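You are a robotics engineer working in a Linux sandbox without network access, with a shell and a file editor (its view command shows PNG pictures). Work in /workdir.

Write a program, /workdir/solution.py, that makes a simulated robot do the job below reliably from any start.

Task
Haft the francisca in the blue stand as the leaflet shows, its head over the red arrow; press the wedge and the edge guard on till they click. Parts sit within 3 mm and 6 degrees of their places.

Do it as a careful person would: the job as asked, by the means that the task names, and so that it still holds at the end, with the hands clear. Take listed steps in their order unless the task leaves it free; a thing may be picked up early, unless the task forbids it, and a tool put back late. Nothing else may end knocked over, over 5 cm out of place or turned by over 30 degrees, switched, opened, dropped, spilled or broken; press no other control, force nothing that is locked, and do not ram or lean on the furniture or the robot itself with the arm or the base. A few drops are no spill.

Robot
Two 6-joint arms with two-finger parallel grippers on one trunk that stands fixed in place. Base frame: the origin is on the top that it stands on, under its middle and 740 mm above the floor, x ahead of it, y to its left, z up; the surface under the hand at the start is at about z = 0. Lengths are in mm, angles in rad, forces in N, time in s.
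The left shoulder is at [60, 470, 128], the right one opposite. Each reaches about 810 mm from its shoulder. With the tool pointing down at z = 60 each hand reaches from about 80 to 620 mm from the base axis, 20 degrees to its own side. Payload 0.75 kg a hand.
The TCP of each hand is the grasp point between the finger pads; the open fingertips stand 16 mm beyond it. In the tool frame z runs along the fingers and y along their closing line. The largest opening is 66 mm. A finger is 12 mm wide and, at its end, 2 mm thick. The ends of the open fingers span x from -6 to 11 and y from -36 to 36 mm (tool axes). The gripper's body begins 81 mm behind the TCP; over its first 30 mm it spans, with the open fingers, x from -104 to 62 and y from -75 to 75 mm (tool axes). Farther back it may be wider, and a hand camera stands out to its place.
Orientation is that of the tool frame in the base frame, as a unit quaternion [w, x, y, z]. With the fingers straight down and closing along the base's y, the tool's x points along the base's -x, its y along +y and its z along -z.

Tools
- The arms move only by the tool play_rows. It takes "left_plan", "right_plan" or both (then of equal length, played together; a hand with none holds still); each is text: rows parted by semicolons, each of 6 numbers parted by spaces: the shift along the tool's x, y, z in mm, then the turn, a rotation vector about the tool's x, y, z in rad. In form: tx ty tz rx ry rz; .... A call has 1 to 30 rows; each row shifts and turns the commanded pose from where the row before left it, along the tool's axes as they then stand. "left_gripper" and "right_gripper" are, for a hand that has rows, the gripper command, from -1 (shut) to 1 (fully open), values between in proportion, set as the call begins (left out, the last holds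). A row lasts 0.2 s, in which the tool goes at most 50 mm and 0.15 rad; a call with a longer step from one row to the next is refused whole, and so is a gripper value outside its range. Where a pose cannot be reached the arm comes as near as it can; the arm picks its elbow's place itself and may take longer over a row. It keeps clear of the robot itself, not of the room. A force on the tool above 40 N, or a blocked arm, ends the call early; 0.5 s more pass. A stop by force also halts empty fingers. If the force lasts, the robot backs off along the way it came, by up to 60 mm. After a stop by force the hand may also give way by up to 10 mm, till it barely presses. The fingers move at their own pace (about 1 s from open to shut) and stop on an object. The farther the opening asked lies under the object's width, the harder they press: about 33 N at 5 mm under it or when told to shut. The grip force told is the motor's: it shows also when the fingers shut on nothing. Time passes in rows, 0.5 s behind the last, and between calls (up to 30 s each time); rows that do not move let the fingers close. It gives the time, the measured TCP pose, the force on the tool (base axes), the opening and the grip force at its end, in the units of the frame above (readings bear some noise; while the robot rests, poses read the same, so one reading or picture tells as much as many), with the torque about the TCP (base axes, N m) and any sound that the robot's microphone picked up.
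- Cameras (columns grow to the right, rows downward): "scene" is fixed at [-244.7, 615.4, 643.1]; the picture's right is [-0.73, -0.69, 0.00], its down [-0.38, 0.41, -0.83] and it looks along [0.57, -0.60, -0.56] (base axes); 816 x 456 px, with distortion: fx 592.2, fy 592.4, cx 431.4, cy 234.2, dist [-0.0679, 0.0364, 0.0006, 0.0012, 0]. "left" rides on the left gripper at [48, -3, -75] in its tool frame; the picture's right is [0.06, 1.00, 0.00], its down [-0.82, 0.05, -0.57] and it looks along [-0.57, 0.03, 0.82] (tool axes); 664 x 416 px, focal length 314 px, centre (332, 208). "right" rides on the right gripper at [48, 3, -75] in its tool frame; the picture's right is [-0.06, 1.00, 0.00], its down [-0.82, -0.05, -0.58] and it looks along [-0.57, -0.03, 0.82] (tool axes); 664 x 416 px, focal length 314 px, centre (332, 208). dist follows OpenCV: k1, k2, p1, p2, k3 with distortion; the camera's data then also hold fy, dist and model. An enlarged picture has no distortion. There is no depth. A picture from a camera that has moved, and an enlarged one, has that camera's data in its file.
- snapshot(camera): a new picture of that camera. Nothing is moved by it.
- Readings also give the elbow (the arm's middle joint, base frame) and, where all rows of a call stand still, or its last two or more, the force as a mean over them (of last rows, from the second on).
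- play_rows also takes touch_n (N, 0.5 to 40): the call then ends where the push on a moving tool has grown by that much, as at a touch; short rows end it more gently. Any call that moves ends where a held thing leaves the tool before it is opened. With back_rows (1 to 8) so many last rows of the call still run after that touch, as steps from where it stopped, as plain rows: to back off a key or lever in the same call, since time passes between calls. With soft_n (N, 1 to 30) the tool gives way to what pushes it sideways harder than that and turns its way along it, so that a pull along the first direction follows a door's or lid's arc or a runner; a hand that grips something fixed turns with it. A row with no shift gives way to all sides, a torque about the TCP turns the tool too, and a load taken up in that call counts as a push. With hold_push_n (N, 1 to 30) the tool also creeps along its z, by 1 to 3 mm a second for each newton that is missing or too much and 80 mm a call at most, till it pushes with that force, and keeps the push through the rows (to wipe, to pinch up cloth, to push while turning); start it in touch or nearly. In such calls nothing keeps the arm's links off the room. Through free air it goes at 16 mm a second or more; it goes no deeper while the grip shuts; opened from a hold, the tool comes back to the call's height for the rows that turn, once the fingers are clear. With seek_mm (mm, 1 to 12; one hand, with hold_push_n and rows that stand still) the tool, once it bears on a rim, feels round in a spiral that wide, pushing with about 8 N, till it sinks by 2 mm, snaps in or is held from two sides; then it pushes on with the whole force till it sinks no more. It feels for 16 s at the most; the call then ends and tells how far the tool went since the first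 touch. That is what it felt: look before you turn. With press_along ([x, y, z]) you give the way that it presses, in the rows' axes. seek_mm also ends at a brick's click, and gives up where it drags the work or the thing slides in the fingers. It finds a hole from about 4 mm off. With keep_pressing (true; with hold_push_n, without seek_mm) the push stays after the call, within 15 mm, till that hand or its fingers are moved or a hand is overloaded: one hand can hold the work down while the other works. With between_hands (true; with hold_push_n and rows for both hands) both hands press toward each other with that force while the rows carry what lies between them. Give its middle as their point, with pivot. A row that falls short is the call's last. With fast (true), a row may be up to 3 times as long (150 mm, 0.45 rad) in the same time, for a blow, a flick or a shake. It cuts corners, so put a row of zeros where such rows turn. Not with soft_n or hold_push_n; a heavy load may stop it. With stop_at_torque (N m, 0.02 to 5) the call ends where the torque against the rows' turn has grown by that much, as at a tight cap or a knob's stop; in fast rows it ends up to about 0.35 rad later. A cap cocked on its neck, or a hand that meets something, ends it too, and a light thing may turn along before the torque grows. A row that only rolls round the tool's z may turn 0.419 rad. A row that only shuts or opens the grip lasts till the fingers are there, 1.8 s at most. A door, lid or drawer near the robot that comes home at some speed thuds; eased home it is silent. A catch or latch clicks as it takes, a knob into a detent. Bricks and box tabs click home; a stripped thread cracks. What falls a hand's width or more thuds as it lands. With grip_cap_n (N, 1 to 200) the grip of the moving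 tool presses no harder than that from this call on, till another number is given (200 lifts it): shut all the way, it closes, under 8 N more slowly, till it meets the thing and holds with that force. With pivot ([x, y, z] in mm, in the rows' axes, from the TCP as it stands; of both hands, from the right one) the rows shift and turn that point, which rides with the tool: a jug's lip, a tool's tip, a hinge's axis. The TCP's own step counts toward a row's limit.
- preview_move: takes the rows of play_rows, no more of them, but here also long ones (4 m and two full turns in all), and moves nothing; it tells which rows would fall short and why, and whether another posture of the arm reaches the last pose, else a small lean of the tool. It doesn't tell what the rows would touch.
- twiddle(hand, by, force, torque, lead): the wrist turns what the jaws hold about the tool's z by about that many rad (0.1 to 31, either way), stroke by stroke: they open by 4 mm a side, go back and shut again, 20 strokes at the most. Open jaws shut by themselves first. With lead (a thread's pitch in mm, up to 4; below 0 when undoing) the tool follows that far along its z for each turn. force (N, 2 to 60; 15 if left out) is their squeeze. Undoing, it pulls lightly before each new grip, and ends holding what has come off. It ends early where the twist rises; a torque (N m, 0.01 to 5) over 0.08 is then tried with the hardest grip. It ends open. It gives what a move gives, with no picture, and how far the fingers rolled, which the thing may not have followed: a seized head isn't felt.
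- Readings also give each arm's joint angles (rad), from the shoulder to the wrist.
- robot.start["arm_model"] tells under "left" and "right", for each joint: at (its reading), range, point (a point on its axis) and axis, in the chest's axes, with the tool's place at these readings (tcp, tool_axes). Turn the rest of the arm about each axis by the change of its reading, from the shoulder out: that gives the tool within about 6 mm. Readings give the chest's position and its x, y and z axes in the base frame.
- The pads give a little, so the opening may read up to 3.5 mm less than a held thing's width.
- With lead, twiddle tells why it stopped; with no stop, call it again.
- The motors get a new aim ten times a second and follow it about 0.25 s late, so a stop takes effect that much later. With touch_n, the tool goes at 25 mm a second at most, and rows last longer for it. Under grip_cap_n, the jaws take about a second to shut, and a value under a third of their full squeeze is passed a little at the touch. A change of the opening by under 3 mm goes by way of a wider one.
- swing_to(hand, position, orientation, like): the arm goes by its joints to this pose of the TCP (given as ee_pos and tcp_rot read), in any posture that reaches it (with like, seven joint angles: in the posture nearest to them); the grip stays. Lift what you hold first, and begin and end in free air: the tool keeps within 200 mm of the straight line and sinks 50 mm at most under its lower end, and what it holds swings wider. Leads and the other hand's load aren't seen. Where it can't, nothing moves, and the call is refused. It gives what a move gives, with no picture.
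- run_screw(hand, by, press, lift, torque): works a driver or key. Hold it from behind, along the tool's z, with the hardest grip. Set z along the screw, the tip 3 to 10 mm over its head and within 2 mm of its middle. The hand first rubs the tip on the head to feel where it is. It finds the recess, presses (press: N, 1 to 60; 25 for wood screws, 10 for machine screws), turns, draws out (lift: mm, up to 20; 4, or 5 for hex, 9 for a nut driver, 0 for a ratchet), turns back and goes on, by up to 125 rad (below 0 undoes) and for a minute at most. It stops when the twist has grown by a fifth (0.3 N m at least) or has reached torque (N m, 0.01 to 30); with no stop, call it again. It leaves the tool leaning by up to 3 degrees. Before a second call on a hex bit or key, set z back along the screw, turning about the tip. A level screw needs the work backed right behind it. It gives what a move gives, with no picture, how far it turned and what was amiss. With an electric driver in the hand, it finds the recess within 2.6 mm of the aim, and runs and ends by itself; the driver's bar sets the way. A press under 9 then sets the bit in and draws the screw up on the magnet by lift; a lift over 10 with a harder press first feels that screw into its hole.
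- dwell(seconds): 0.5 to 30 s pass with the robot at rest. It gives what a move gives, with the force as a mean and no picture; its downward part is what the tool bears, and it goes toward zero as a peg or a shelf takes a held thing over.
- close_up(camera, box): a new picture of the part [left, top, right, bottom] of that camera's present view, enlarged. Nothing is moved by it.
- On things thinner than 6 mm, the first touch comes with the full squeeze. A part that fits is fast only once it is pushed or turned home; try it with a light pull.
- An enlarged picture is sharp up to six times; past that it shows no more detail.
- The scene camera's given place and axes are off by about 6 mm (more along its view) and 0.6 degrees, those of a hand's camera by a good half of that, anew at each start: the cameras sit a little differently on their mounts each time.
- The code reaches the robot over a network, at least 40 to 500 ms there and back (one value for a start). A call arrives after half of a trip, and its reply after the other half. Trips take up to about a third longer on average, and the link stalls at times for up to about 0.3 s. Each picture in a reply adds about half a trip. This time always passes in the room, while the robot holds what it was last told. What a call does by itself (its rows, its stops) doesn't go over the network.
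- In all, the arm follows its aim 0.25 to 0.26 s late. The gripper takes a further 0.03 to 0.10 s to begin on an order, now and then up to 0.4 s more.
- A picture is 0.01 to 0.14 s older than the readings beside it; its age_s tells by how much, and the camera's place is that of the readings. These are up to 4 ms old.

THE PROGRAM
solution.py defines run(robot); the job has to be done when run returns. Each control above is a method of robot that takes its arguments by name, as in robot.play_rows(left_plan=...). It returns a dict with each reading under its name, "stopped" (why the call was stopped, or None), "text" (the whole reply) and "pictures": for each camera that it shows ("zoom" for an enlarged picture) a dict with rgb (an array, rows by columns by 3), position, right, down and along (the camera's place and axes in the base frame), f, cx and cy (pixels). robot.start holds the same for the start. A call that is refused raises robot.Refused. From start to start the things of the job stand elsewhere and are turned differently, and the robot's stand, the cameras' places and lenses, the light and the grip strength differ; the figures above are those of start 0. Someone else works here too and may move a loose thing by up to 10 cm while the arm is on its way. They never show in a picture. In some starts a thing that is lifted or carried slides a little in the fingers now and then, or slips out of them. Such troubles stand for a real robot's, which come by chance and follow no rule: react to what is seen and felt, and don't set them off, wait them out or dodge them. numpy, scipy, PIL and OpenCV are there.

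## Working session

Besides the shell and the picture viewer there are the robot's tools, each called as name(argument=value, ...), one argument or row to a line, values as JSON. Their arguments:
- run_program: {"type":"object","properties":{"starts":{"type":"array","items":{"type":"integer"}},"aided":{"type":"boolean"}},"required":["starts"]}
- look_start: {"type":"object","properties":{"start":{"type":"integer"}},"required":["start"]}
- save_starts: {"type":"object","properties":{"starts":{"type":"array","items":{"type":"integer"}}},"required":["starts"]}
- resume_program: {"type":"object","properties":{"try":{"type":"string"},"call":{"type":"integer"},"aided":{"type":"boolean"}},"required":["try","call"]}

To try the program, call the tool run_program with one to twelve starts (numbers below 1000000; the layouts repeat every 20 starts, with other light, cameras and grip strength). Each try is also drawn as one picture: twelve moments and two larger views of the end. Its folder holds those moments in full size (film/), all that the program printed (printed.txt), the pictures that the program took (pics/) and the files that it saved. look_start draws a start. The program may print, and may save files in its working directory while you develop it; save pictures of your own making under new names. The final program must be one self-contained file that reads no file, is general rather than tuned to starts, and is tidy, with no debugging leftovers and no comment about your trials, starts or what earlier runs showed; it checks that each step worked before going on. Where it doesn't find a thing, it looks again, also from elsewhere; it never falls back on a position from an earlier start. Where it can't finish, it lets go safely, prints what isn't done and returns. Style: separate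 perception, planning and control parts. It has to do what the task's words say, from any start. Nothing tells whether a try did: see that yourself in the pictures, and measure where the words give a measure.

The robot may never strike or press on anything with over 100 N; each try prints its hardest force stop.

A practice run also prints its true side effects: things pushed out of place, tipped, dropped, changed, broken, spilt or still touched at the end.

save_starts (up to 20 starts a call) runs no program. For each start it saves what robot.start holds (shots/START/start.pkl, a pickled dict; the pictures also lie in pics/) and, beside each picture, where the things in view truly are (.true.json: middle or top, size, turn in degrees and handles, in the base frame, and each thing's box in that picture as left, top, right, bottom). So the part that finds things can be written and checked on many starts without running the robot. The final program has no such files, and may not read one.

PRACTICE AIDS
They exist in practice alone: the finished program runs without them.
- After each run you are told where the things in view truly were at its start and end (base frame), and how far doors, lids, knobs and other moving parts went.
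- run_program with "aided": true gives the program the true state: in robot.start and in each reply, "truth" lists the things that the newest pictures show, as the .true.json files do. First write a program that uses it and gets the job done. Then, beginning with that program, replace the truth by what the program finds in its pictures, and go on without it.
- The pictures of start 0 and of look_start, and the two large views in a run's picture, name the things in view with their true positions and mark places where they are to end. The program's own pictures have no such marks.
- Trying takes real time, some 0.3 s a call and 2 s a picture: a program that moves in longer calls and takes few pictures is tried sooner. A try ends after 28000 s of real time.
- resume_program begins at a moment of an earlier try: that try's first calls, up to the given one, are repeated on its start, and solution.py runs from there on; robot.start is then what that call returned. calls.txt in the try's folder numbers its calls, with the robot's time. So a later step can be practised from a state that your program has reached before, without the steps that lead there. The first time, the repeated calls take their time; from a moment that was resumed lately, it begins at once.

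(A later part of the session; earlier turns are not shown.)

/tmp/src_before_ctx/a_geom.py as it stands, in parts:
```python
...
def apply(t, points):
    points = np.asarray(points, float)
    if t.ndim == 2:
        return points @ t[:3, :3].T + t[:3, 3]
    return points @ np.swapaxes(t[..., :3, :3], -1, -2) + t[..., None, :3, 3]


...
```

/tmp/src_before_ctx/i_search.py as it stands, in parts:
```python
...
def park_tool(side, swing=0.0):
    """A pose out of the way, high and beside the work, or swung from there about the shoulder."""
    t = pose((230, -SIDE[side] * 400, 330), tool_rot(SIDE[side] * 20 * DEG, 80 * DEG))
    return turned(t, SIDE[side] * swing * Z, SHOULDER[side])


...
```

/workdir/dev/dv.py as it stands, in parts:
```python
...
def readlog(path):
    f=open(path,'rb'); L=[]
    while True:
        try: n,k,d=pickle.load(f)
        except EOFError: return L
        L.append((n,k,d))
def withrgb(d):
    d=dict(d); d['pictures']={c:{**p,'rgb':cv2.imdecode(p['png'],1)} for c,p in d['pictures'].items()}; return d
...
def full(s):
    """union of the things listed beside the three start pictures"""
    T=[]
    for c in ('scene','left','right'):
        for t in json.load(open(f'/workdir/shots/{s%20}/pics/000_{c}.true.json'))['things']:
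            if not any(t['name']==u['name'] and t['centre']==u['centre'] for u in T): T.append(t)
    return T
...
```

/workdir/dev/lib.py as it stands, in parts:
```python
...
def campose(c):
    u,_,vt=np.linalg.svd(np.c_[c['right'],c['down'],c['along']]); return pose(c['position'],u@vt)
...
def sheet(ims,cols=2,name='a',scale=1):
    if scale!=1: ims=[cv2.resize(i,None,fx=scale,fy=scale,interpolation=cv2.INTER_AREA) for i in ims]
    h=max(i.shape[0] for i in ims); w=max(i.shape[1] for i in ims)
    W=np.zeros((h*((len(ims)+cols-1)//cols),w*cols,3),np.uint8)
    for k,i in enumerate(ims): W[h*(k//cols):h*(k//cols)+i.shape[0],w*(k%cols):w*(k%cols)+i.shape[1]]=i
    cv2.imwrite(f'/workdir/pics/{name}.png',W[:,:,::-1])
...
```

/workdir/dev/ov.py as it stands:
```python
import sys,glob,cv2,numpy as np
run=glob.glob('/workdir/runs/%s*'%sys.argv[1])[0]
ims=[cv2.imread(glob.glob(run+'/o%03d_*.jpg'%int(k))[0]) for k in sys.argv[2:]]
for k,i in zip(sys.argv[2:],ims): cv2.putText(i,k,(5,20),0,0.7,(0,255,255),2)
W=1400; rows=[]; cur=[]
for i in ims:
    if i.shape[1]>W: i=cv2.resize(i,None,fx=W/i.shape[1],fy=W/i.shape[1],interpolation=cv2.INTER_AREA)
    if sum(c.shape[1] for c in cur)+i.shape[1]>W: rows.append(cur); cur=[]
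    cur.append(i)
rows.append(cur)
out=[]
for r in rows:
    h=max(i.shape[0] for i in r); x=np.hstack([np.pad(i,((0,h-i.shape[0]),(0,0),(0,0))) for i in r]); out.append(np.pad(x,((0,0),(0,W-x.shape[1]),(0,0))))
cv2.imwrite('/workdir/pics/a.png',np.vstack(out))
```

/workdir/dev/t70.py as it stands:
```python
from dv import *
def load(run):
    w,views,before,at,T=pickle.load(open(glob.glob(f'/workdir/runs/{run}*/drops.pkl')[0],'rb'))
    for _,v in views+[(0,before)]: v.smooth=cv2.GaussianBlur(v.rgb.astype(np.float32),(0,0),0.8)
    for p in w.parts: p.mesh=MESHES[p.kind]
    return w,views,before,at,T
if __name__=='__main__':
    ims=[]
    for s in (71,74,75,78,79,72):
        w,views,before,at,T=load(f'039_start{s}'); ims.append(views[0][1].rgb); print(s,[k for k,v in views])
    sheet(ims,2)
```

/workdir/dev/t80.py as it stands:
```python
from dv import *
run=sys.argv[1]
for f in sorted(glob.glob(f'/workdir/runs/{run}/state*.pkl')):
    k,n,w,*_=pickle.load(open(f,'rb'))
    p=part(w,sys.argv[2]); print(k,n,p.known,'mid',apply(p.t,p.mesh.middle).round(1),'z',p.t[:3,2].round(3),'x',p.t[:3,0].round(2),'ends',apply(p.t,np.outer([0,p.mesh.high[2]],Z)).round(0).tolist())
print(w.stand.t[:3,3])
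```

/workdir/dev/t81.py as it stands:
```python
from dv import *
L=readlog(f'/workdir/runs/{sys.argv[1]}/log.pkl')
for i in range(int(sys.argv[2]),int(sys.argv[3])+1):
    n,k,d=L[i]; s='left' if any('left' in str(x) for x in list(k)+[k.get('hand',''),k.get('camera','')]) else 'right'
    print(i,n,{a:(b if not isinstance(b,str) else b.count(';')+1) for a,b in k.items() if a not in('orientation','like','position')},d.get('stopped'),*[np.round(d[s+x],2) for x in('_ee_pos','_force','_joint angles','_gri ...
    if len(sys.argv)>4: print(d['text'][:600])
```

```bash
cd /workdir/dev; python t80.py 041_start95 haft | cut -c1-150; grep -vE "travel|locate" ../runs/041_start95/dev.txt | sed -n '/FORCED/,$p' | cut -c1-150 | grep -vE "^    (ring|grip|collar|guard)" | head -60; grep -c . ../runs/041_start95/calls.txt; grep -n "limit" ../runs/041_start95/calls.txt | head
```

```text
1 3 False mid [  0.   0. 156.] z [0. 0. 1.] x [1. 0. 0.] ends [[0.0, 0.0, 0.0], [0.0, 0.0, 312.0]]
2 63 False mid [191.1 101.1 133.7] z [ 0.4  -0.88  0.28] x [-0.51 -0.46 -0.73] ends [[129.0, 238.0, 91.0], [253.0, -35.0, 177.0]]
3 83 False mid [229.2 117.1  27.6] z [ 0.51 -0.86  0.08] x [-0.86 -0.51  0.  ] ends [[150.0, 251.0, 14.0], [308.0, -17.0, 41.0]]
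4 145 False mid [229.2 117.1  27.6] z [ 0.51 -0.86  0.08] x [-0.86 -0.51  0.  ] ends [[150.0, 251.0, 14.0], [308.0, -17.0, 41.0]]
5 206 False mid [229.2 117.1  27.6] z [ 0.51 -0.86  0.08] x [-0.86 -0.51  0.  ] ends [[150.0, 251.0, 14.0], [308.0, -17.0, 41.0]]
6 292 False mid [  59.5 -139.4  112.1] z [-0.18 -0.73  0.66] x [-0.98  0.08 -0.19] ends [[88.0, -26.0, 9.0], [31.0, -253.0, 215.0]]
[265.15  78.16   0.  ]
  FORCED DROP haft [128.2 235.7  88.8]
  !! TROUBLE the haft was let fall call 59
  !! TROUBLE the haft has slipped out of the fingers call 61
STATE 2 call 63
 found 
CARRY haft right cost 2.2 spot None w 30 open 52 back 50 grasp [ -0.   -2.  117.1] call 75 t None
   fit 4 haft [0.42] E[-0.8  6.2 -1.8] y-4 t85/86 L 0.71 arm 0.8/0.3
   fit 5 haft [0.28] E[2.2 3.1 0.6] y-5 t85/86 L 0.56 arm 0.4/0.1
  !! TROUBLE the haft is not where it was thought to be call 81
STATE 3 call 83
  !! TROUBLE cannot find the haft call 145
STATE 4 call 145
  !! TROUBLE cannot find the haft call 206
STATE 5 call 206
 found 
CARRY haft left cost 4.7 spot None w 30 open 41 back 50 grasp [ -1.6  -5.8 231.5] call 255 t None
   fit 6 haft [0.75] E[-0.8 -0.3  0.2] y-0 t86/86 L 1.04 arm 0.9/0.1
   fit 7 haft [0.79] E[-1.  -0.2  0.3] y-0 t86/86 L 1.07 arm 0.3/0.1
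  take [ 1.5 -1.8  1.7 -0.2  0.2  0. ] width 26.6
   hold 8 0.84 [ 2.3  5.7  2.8  1.2 -0.3  0.2] 26.6 E[ 1.6 -0.5 -1.9] y-1 t85/86
   hold  0.72 [ -45.7 -174.5   74.8  -47.5   12.6   -0.1] 26.6 E[-58.1  12.1  21.4] y-10 t49/1
   fit 9 haft [0.77 0.   0.06] E[-59.1  11.   20.3] y-10 t49/1 L 0.28 arm 0.3/0.1 0.0/0.0
   blind [ 1. -0. -0.] [(0, 0), (0, 268), (0, 350)]
   fit 10 haft [0.76 0.   0.06 0.  ] E[-59.6  10.5  21.1] y-11 t49/1 L 0.25 arm 0.3/0.1 0.0/0.0
  !! TROUBLE the haft does not lie in the fingers as it should call 275
   hold 11 0.67 [-3.5 -0.1  0.4  0.   0.8 -0. ] 26.3 E[11.2 53.6 17.6] y-12 t46/2
   hold 12 0.64 [ 0.5  1.5  0.   0.4 -0.1  0. ] 26.3 E[10.2 52.5 16.8] y-12 t45/2
   hold 13 0.68 [-0.5 -1.2  0.  -0.3  0.1  0. ] 26.5 E[ 9.8 52.7 17.4] y-12 t46/2
  press 3 short -2.2 off 4.4 turn 1.2 [-0.3 -4.3 22.2] []
   fit 14 haft [0.12] E[  6.5  47.6 -43.9] y-68 t49/0 L 0.24 arm 0.2/0.0
  !! TROUBLE the haft is not where it was thought to be call 292
STATE 6 call 292
  !! TROUBLE the right arm was stopped: stopped in row 15 (right hand): the force on the tool passed its limit at 40 N (the readings are from after th
  !! TROUBLE the right arm was stopped: stopped in row 3 (right hand): the force on the tool passed its limit at 47 N (the readings are from after the
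  !! TROUBLE the right arm was stopped: stopped in row 9 (right hand): the force on the tool passed its limit at 40 N (the readings are from after the
  !! TROUBLE the left arm was stopped: out of reach call 330
  !! TROUBLE the right arm was stopped: stopped in row 14 (right hand): the force on the tool passed its limit at 40 N (the readings are from after th
  !! TROUBLE cannot find the haft call 352
352
```

View /workdir/runs/041_start95/film.png

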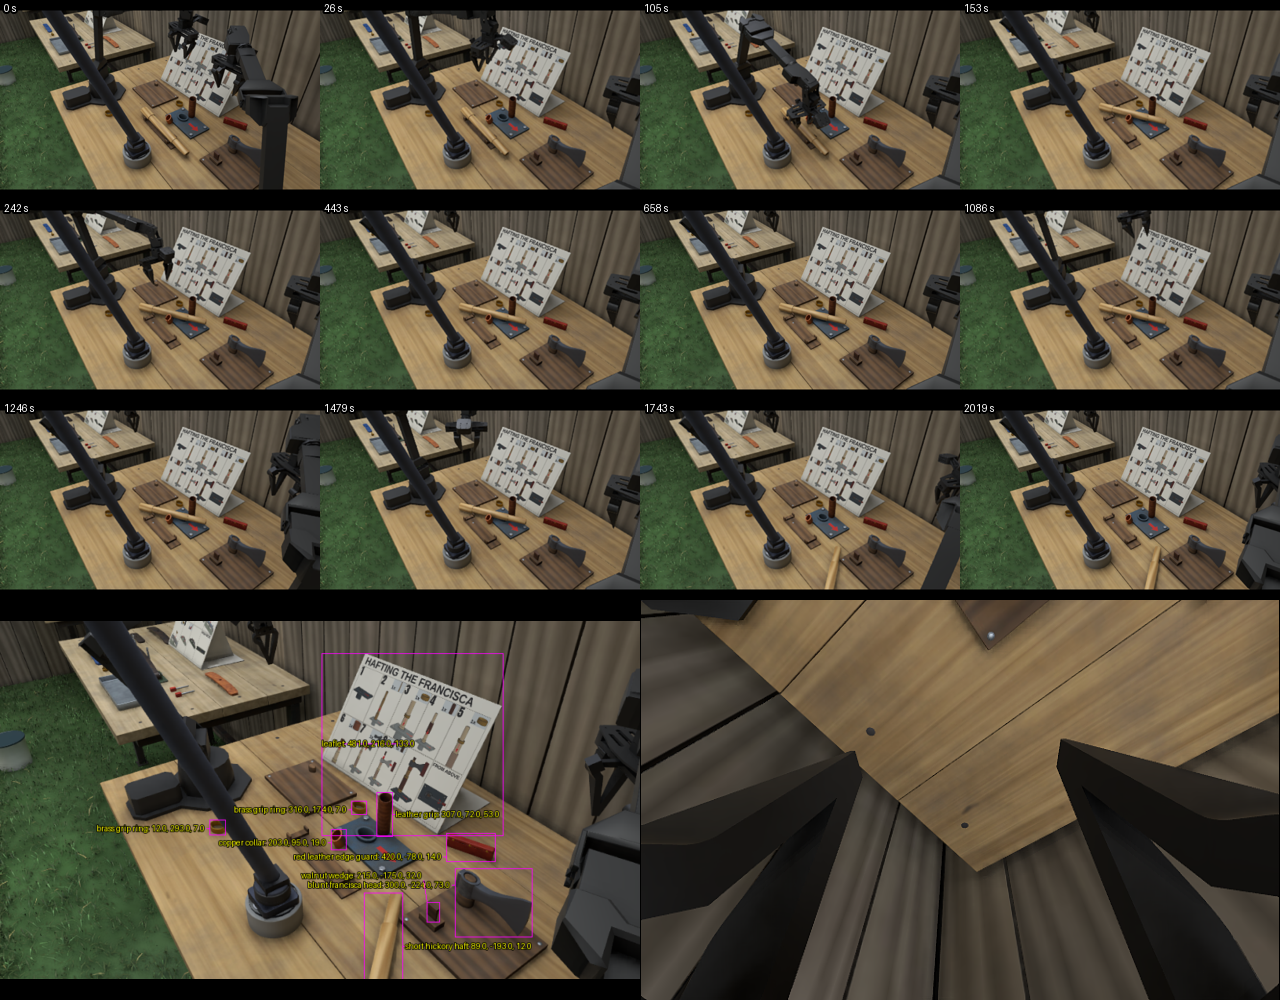

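```bash
cd /workdir/runs; for f in $(ls -d 0[123]*/dev.txt); do awk -v f=$f '/CARRY/{n++; k=$2} /left the tool|slipped out/{ if(!(s[n]++)) print f, "carry",n,k, substr($0,14,70)}' $f; done; echo; ls -d 0[23]*/ | wc -l; cd ../dev; python t81.py 041_start95 293 352 | grep -B3 -A1 "limit\|reach" | cut -c1-260 | sed -e 's/(the readings.*measured one//' | head -40
```

```text
028_start17/dev.txt carry 5 ring the left arm was stopped: stopped in row 10 (left hand): the held thin
028_start17/dev.txt carry 8 ring the left arm was stopped: stopped in row 9 (left hand): the held thing
028_start17/dev.txt carry 9 ring the ring has slipped out of the fingers call 369
032_start46/dev.txt carry 1 ring the left arm was stopped: stopped in row 10 (left hand): the held thin
033_start53/dev.txt carry 9 guard the right arm was stopped: stopped in row 30 (right hand): the held th
036_start48/dev.txt carry 7 collar the collar has slipped out of the fingers call 291
039_start78/dev.txt carry   the right arm was stopped: stopped in row 14 (right hand): the held th

48
315 snapshot {'camera': 1} None
316 play_rows {'right_plan': 11} None [ 254.  -213.9  299.4] [-4.9 -5.2 -5.8] [ 0.92 -0.09  0.    1.43  0.    1.82  1.07] 65.9
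317 snapshot {'camera': 1} None
318 play_rows {'right_plan': 16} stopped in row 15 (right hand): the force on the tool passed its limit at 40 N  [ 577.3 -243.9  172.5] [-0.1 -0.3  0.7] [ 0.33  0.74  0.    0.64 
319 swing_to {'hand': 1} None [ 577.3 -243.8  172.5] [5.5 1.9 0.6] [ 0.33  0.74  0.    0.64  0.23  1.65 -0.88] 65.9
320 play_rows {'right_plan': 3} stopped in row 3 (right hand): the force on the tool passed its limit at 47 N  [ 576.9 -244.9  172.4] [2.5 1.5 2.3] [ 0.33  0.74  0.    0.63  0.23
321 swing_to {'hand': 1} None [ 576.4 -245.   172.6] [-9.3 -3.3 -4.1] [ 0.33  0.75  0.    0.63  0.22  1.66 -0.89] 65.9
--
324 snapshot {'camera': 1} None
325 play_rows {'right_plan': 10} None [ 463.7 -486.2  301.3] [-11.2   0.9  -7.6] [-0.04  0.22  0.    1.03 -0.01  1.91 -1.  ] 65.9
326 snapshot {'camera': 1} None
327 play_rows {'right_plan': 9} stopped in row 9 (right hand): the force on the tool passed its limit at 40 N  [ 578.1 -344.3  176.3] [-5.5 -0.5 -3. ] [ 0.15  0.6   0.    0.88  0
328 swing_to {'hand': 1} None [ 577.6 -344.5  176.6] [-10.7  -1.2  -4.7] [ 0.15  0.6   0.    0.88  0.24  1.59 -1.1 ] 65.9
--
344 play_rows {'left_plan': 7} None [176.  490.4 298.7] [2.4 2.3 5. ] [-0.22 -0.75  0.    1.95  0.03  1.95  0.  ] 66.1
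345 snapshot {'camera': 1} None
346 play_rows {'left_plan': 7} None [225.  398.7 330.7] [-2.3  3.7 -6.5] [ 0.39 -0.63  0.    1.78  0.02  1.81  0.1 ] 66.1
347 play_rows {'right_plan': 14} stopped in row 14 (right hand): the force on the tool passed its limit at 40 N  [ 577.2 -377.9  172.8] [-2.  -0.9 -1.2] [ 0.08  0.58  0.    0.92 
348 swing_to {'hand': 1} None [ 576.7 -378.   172.8] [-7.8 -0.7 -4.1] [ 0.08  0.58  0.    0.92  0.25  1.59 -1.18] 65.9
```

```bash
cd /workdir/dev; cat src/i_search.py | sed -n 20,70p; grep -n "def likeness" -B1 -A16 src/*.py; grep -n "def support" -A22 src/d_fit.py;  python ov.py 041_start95 4 5 8 9
```

```text
def park_tool(side, swing=0.0):
    """A pose out of the way, high and beside the work, or swung from there about the shoulder."""
    t = pose((230, -SIDE[side] * 400, 330), tool_rot(SIDE[side] * 20 * DEG, 80 * DEG))
    return turned(t, SIDE[side] * swing * Z, SHOULDER[side])


def calibration_tools(arm, stand):
    """For each of some unlike postures, tool poses from which the stand is in view."""
    sign = SIDE[arm.side]
    return [camera_tools(arm, stand[:3, 3] + [-20, -sign * aside, 0], (350, 300, 260), [pitch * DEG],
                         sign * np.array([heading, heading + 15, heading - 15]) * DEG)
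            for heading, pitch, aside in ((60, 95, 0), (15, 75, 0), (100, 65, 0), (60, 105, 170))]


class Coverage:
    """How much each spot of the table still needs to be looked at."""

    def __init__(self, world, middle, radius):
        grid = np.array([(x, y, 20.0) for x in range(-60, 661, 30) for y in range(-570, 571, 30)])
        self.spots = grid[distances(grid, world.fixed_solids()) > 5]
        self.need = np.exp(-(np.linalg.norm(self.spots - middle, axis=1) / radius) ** 4)

    def worth(self, eyes):
        """How good a look at each spot a camera at each of these places can have."""
        rays = eyes[:, None] - self.spots
        ranges = np.linalg.norm(rays, axis=2)
        return np.clip((750 - ranges) / 300, 0, 1) * np.clip(rays[..., 2] / ranges * 2.5 - 0.8, 0, 1)

    def mark(self, view, bodies):
        self.need *= 1 - 0.85 * self.worth(view.t[None, :3, 3])[0] * view.shows(self.spots, bodies, 15)

    def tools(self, arm, solids):
        """The tool poses from which a hand's camera sees most of what is needed, and how much that is."""
        places = np.array(list(itertools.product(range(40, 541, 70), range(-490, 491, 70), (220, 300))), float)
        out = places - SHOULDER[arm.side]
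        tools = np.vstack([pose(places, tool_rot(np.arctan2(out[:, 1], out[:, 0]), pitch * DEG, roll * DEG))
                           for pitch in (70, 90, 110) for roll in (-60, 0, 60)])
        tools = tools[joint_room(inverse(arm.side, tools)) > 0.1]
        cameras = tools @ arm.mount.t
        local = apply(inv(cameras), self.spots)
        u, v = np.moveaxis(local[..., :2] / np.maximum(local[..., 2:], 1), -1, 0)
        free = (np.abs(v) < 0.58) & (np.abs(u) < np.where(v < -0.3, 0.95, 0.33 + 0.35 * v))
        gain = (free * self.worth(cameras[:, :3, 3])) @ self.need
        best = np.argsort(-gain)[:80]
        best = best[arm_clearance(arm.side, inverse(arm.side, tools[best]), OPEN, solids) > 25][:6]
        return list(tools[best]), gain[best].max(initial=0)
src/d_paint.py-61-
src/d_paint.py:62:def likeness(fit, part, others):
src/d_paint.py-63-    """How well (up to about 1.3) edges and colour together bear out a part that has been fitted to some views."""
src/d_paint.py-64-    scores = [match.support.mean() + paint_fill(match.view, part, others) / 3
src/d_paint.py-65-              for match in fit.matches if match.body is part and match.count > 15]
src/d_paint.py-66-    return float(np.mean(scores)) if scores else 0.0
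src/d_paint.py-67-
src/d_paint.py-68-
src/d_paint.py-69-def silhouette(shape, triangles):
src/d_paint.py-70-    """A mask of these triangles, given in pixels."""
src/d_paint.py-71-    mask = np.zeros(shape, np.uint8)
src/d_paint.py-72-    for corners in np.rint(np.clip(triangles, -4000, 4000) * 8).astype(np.int32):
src/d_paint.py-73-        cv2.fillConvexPoly(mask, corners, 1, cv2.LINE_8, 3)
src/d_paint.py-74-    return mask
src/d_paint.py-75-
src/d_paint.py-76-
src/d_paint.py-77-def covered(view, bodies, grow):
src/d_paint.py-78-    """The pixels of a view that these bodies take up, with a border of grow mm."""
256:    def support(self, body=None, view=None):
257-        """The share of the expected edges that the pictures bear out."""
258-        parts = [m.support for m in self.matches if body in (None, m.body) and view in (None, m.view)]
259-        return float(np.concatenate(parts).mean()) if parts else 0.0
260-
261-    def seen(self, body=None, view=None):
262-        return sum(m.count for m in self.matches if body in (None, m.body) and view in (None, m.view))
263-
264-    def found(self, view, bodies, point, radius):
265-        """The length of these bodies' edges near a point that a view bears out."""
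266-        return sum((m.support * m.lengths)[np.linalg.norm(apply(view.t, m.points) - point, axis=1) < radius].sum()
267-                   for m in self.matches if m.view is view and m.body in bodies)
268-
269-    def covariance(self, node):
270-        k = 6 * self.free.index(node)
271-        return np.linalg.inv(self.info)[k:k + 6, k:k + 6]
272-
273-
274-def direction_bins(normals, roll=0.0):
275-    return np.rint((np.arctan2(normals[:, 1], normals[:, 0]) + roll) * 8 / np.pi).astype(int) % 8
276-
277-
278-def edge_maps(view, shrink):
```

View /workdir/pics/a.png

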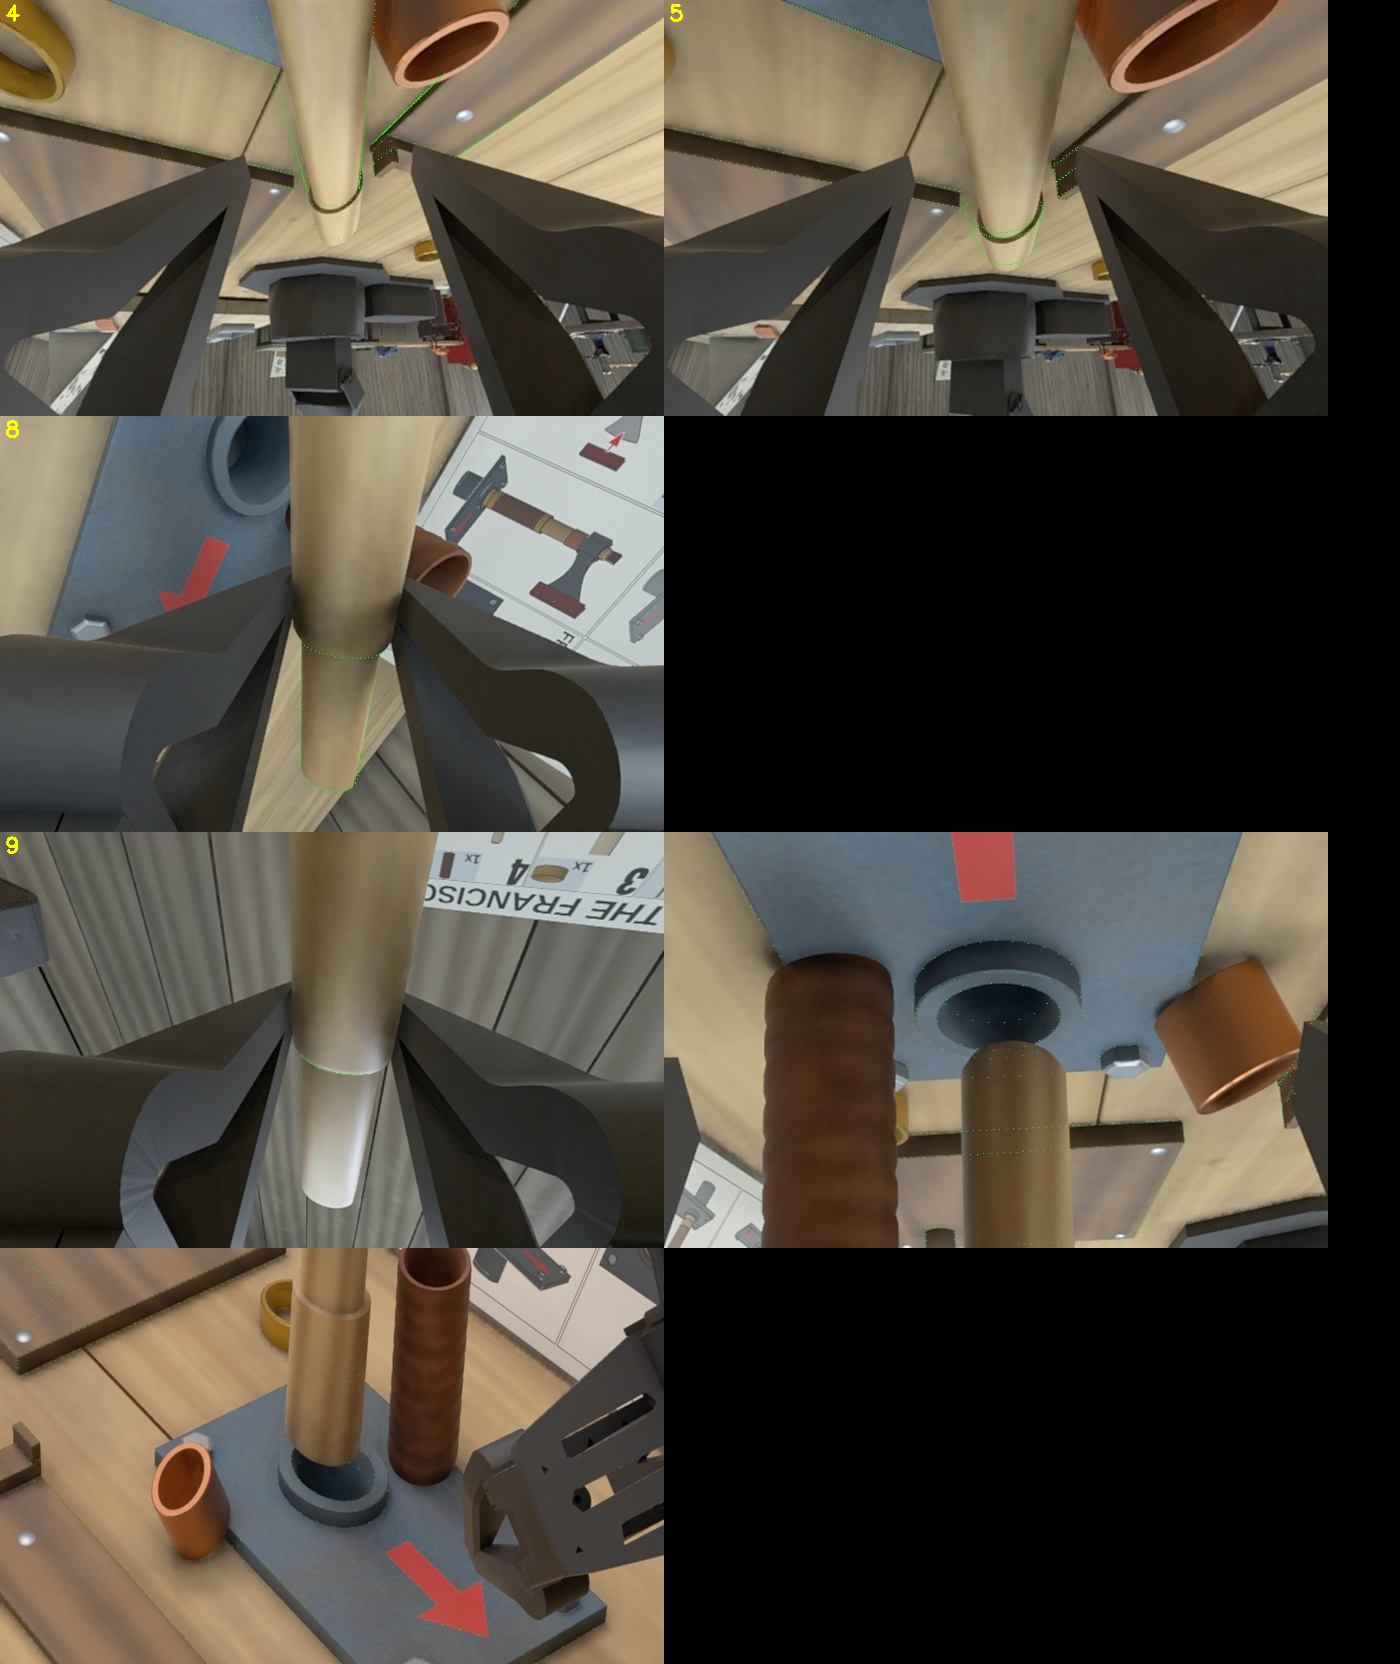

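```bash
cd /workdir/dev; cat > t83.py <<'EOF'
from dv import *
ims=[]
for s in (1015,1011,1014,1012,1018,1000):
    st=pickle.load(open(f'/workdir/shots/{s}/start.pkl','rb')); T=full(s); h=[t for t in T if 'haft' in t['name']][0]['centre']; o=np.array(h)+[120,26,-25]
    p=st['pictures']['scene']; im=p['rgb'].copy(); t=campose(p)
    def px(P): l=apply(inv(t),P); return np.c_[l[:,0]/l[:,2]*p['f']+p['cx'],l[:,1]/l[:,2]*p['f']+p['cy']]
    def ln(a,b,c):
        q=px(np.linspace(a,b,30)); cv2.polylines(im,[np.int32(q)],False,c,1)
    for dx,c in ((335,(255,0,0)),(385,(0,255,0))): ln(o+[dx,-650,0],o+[dx,650,0],c)
    for dy,c in ((600,(255,0,0)),(650,(0,255,0))):
        for sg in (1,-1): ln(o+[-450,sg*dy,0],o+[385,sg*dy,0],c)
    cv2.putText(im,f'{s} {o[:2]}',(5,20),0,0.6,(255,255,0),2); ims.append(im)
sheet(ims,2)
EOF
python t83.py
```

```text
(no output)
```

View /workdir/pics/a.png

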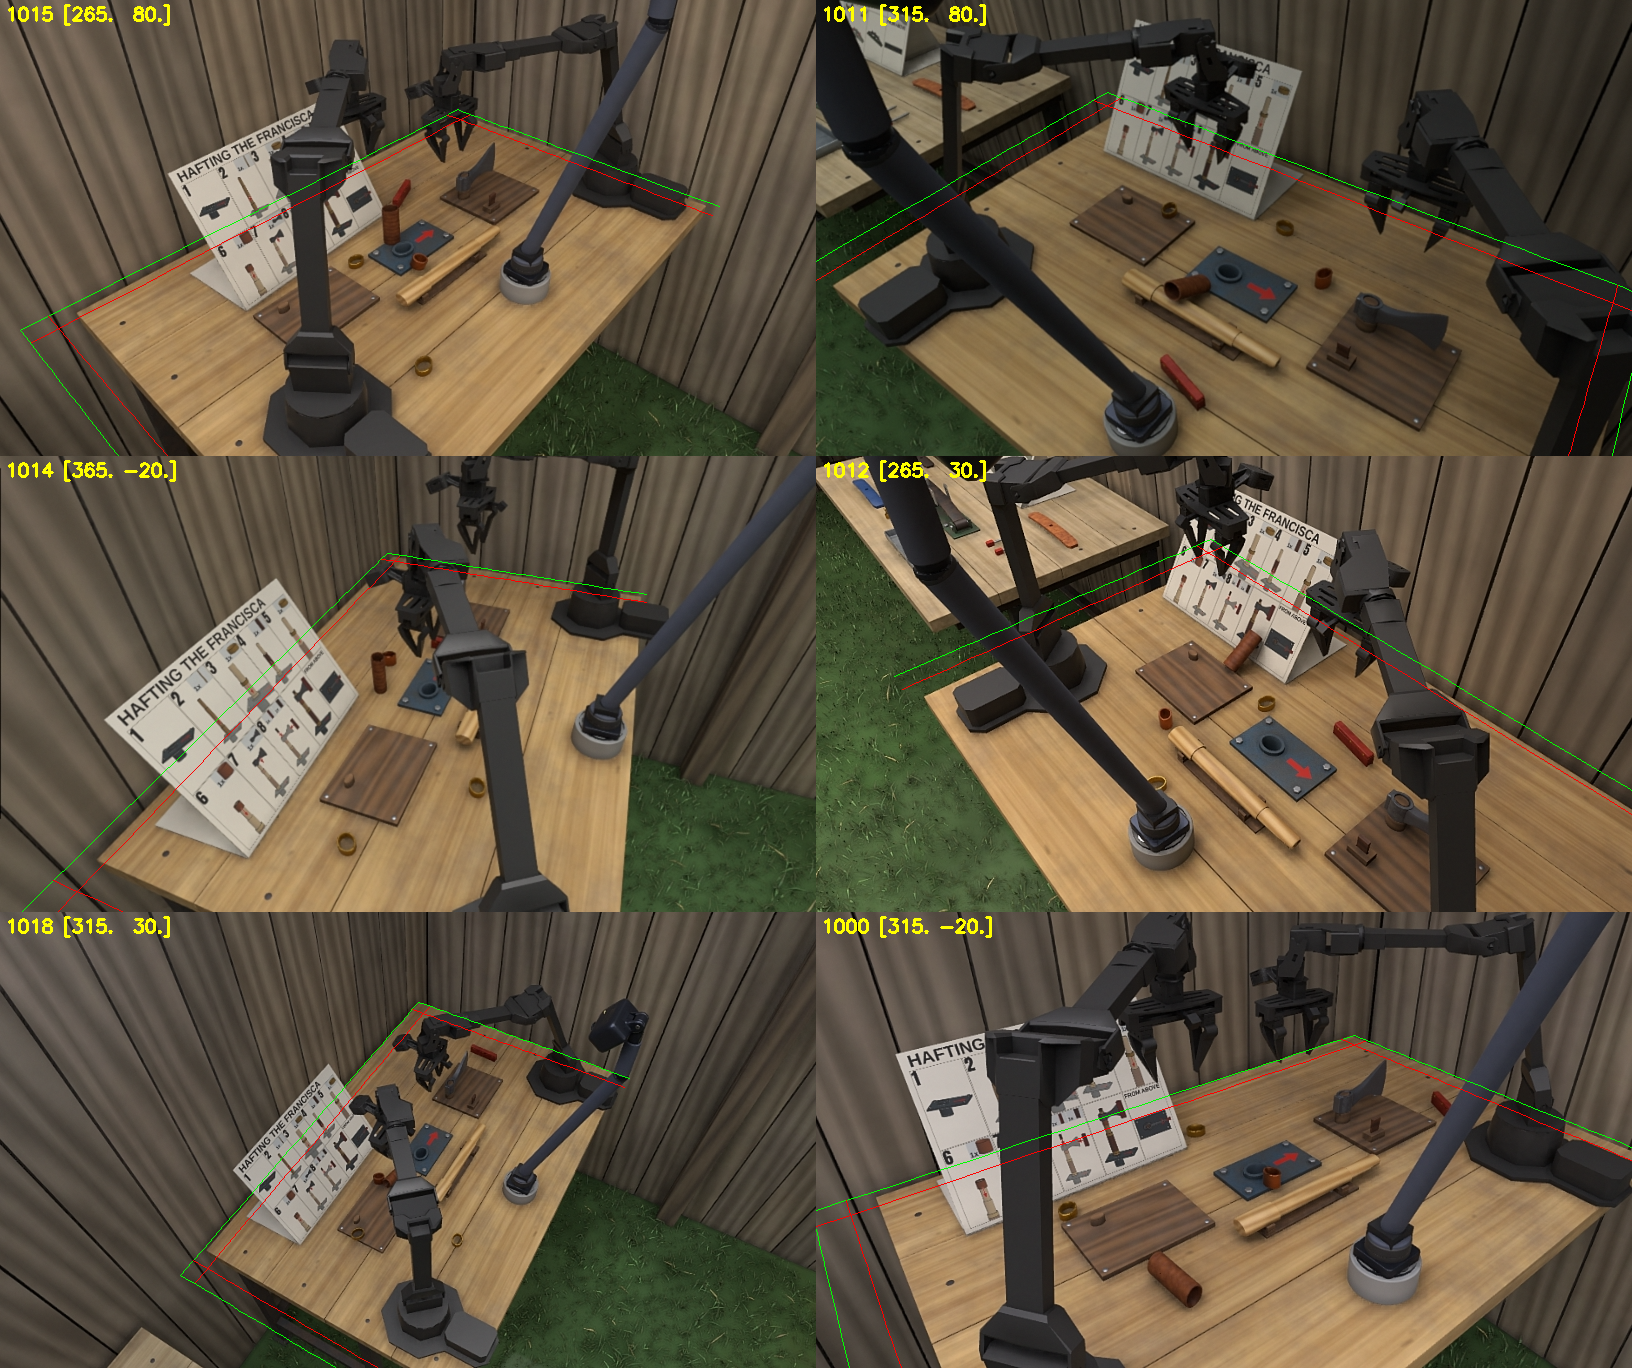

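```bash
cd /workdir/dev; grep -n "^SIDE\|^HANDS\|^SHOULDER" src/*.py; grep -n "WALLS" src/*.py *.py | cut -c1-150; sed -n 5,19p src/i_search.py; python - <<'EOF'
from dv import *
for s in HANDS:
    for sw in (0,-60,60): print(s,sw,park_tool(s,sw*DEG)[:3,3].round())
EOF
grep -c "travel" ../runs/0[34]*/dev.txt | head -0; for f in ../runs/0[34]*/dev.txt; do awk '/locate/{exit} /travel/{n++} END{if(n>3) print FILENAME,n}' $f; done
```

```text
src/a_geom.py:121:HANDS = ("left", "right")
src/a_geom.py:123:SIDE = {"left": -1.0, "right": 1.0}
src/a_geom.py:124:SHOULDER = {"left": np.array([60.0, 470.0, 128.0]), "right": np.array([60.0, -470.0, 128.0])}
src/c_models.py:156:WALLS = [Solid(690, 1500, -1500, 1500, 0, 1500), Solid(-900, 1500, -1500, -622, 0, 1500),
src/e_world.py:228:        return [TABLE, *WALLS, *TRUNK, *ARM_BASES, *self.keep_outs, *leaflet, *self.fixture_solids()]

def watch_tools(arm, carry, solids, across=None):
    """Tool poses from which the idle hand sees a part go in: along the closing line unless across another one."""
    sights = [carry.mouth(carry.goal(gate)).mean(0) for gate in carry.gates]
    ghosts = [solid for tool in [*line(carry.tool(carry.hover), carry.tool(0), 60), carry.place_corners()[-1]]
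              for solid in arm_solids(carry.side, tool, OPEN / 2)]
    along = carry.tool(0)[:3, 1] if across is None else None
    return viewpoints(arm, sights, solids + ghosts, across, along, rise=0.45 * (carry.part.kind in TUBES))


def raised_tool(arm):
    """A pose above everything on the table, as straight above the tool as the joints allow."""
    home = unit((SHOULDER[arm.side] - arm.t[:3, 3]) * [1, 1, 0])
    tools = shifted(arm.t, np.outer(np.arange(0, 200, 10), home) + (335 - arm.t[2, 3]) * Z)
    return tools[np.argmax(joint_room(inverse(arm.side, tools)) > 0)]
left 0 [230. 400. 330.]
left -60 [206. 582. 330.]
left 60 [ 84. 288. 330.]
right 0 [ 230. -400.  330.]
right -60 [ 206. -582.  330.]
right 60 [  84. -288.  330.]
../runs/036_start49/dev.txt 26
```

```bash
cd /workdir/dev; (timeout 500 python t82.py 041_start95:2:haft:76 041_start95:3:haft:105 > a.txt 2>&1 &  timeout 500 python t82.py 041_start95:6:haft:312 > b.txt 2>&1; wait); cat a.txt b.txt
```

```text
041_start95:2:haft:76 1 0 2s [(0.38, 1, 149), (0.37, 1, 147), (0.37, 1, 136), (0.37, 1, 81)] []
041_start95:2:haft:76 2 0 12s [(0.83, 2, 6), (0.83, 2, 6), (0.82, 2, 2), (0.76, 2, 6)] []
041_start95:2:haft:76 3 0 15s [(0.82, 2, 2), (0.72, 3, 64), (0.72, 3, 33), (0.71, 3, 3)] []
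041_start95:2:haft:76 4 0 21s [(0.7, 4, 3), (0.68, 4, 3), (0.68, 4, 3), (0.66, 4, 5)] []
041_start95:2:haft:76 5 0 23s [(0.84, 4, 14), (0.79, 4, 15), (0.74, 4, 33), (0.73, 4, 4)] []
  => True [ 3.3 -0.4 -0.4] tilt 85 86
   plan ('right', np.float64(2.2), np.float64(52.0))
041_start95:3:haft:105 1 0 2s [(0.75, 1, 2), (0.74, 1, 5), (0.71, 1, 75), (0.7, 1, 19)] []
041_start95:3:haft:105 2 0 11s [(0.71, 2, 2), (0.71, 1, 77), (0.69, 2, 2), (0.67, 2, 13)] []
041_start95:3:haft:105 3 0 14s [(0.71, 3, 3), (0.71, 3, 2), (0.64, 3, 29), (0.64, 2, 619)] []
041_start95:3:haft:105 4 0 14s [(0.74, 4, 2), (0.72, 4, 2), (0.67, 4, 13), (0.67, 4, 10)] []
041_start95:3:haft:105 5 0 14s [(0.74, 4, 2), (0.72, 4, 2), (0.67, 4, 13), (0.67, 4, 10)] []
041_start95:3:haft:105 6 0 14s [(0.75, 4, 2), (0.74, 4, 2), (0.73, 4, 2), (0.68, 3, 205)] []
041_start95:3:haft:105 7 0 15s [(0.7, 4, 2), (0.7, 4, 2), (0.69, 4, 2), (0.68, 3, 205)] []
041_start95:3:haft:105 8 0 17s [(0.71, 4, 2), (0.7, 4, 2), (0.7, 4, 2), (0.7, 4, 2)] []
  => False [2.2 3.1 0.6] tilt 85 86
041_start95:6:haft:312 1 0 3s [(0.46, 1, 129), (0.41, 1, 127), (0.41, 1, 120), (0.41, 1, 111)] []
041_start95:6:haft:312 2 0 8s [(0.43, 2, 138), (0.42, 2, 126), (0.42, 2, 120), (0.41, 2, 147)] []
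041_start95:6:haft:312 3 0 13s [(0.71, 2, 151), (0.66, 2, 166), (0.6, 2, 150), (0.6, 2, 122)] []
041_start95:6:haft:312 4 0 19s [(0.65, 2, 372), (0.64, 2, 370), (0.61, 2, 403), (0.61, 2, 349)] []
041_start95:6:haft:312 5 0 17s [(0.72, 2, 351), (0.62, 3, 397), (0.61, 3, 386), (0.6, 3, 409)] []
041_start95:6:haft:312 6 0 23s [(0.59, 3, 342), (0.56, 3, 394), (0.56, 2, 323), (0.55, 3, 401)] []
041_start95:6:haft:312 7 0 21s [(0.6, 4, 47), (0.58, 4, 90), (0.58, 4, 78), (0.58, 4, 78)] []
  => False [-29.5  53.6 100.1] tilt 49 91
```

```bash
cd /workdir/dev; cat > t84.py <<'EOF'
from t70 import *
def diff(a,b):
    a,b=(cv2.GaussianBlur(x.astype(np.float32),(0,0),1.0) for x in (a,b))
    d=np.log((a+12)/(b+12)); d-=np.median(d,(0,1)); return np.abs(d).max(2)
ims=[]
def add(a,b,name):
    d=diff(a,b); print(name,np.median(d).round(3),np.percentile(d,80).round(3)); im=np.uint8(np.clip(d*255/0.25,0,255)); im=np.dstack([im,im,b[...,1]//3+im//2]); cv2.putText(im,name,(5,20),0,0.6,(255,0,0),2); ims.append(im[40:,100:760])
for s in (71,74,75):
    w,views,before,at,T=load(f'039_start{s}'); add(before.rgb,views[0][1].rgb,str(s))
for run,ks in (('041_start95',(2,5)),('041_start91',(1,3)),('040_start94',(3,))):
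    L=readlog(f'/workdir/runs/{run}/log.pkl'); S=[(i,withrgb(d)['pictures']['scene']['rgb']) for i,(n,k,d) in enumerate(L) if n=='snapshot' and k['camera']=='scene']; print([i for i,_ in S])
    for k in ks: add(S[1][1],S[k+1][1] if k+1<len(S) else S[-1][1],f'{run} {S[min(k+1,len(S)-1)][0]}')
sheet(ims,2)
EOF
python t84.py
```

```text
71 0.006 0.014
74 0.007 0.012
75 0.007 0.016
[4, 11, 12, 66, 86, 147, 208, 295]
041_start95 66 0.007 0.013
041_start95 208 0.007 0.014
[4, 11, 12, 89, 508, 550, 572, 588]
041_start91 12 0.007 0.012
041_start91 508 0.008 0.016
[4, 11, 12, 273, 311, 377]
040_start94 311 0.008 0.017
```

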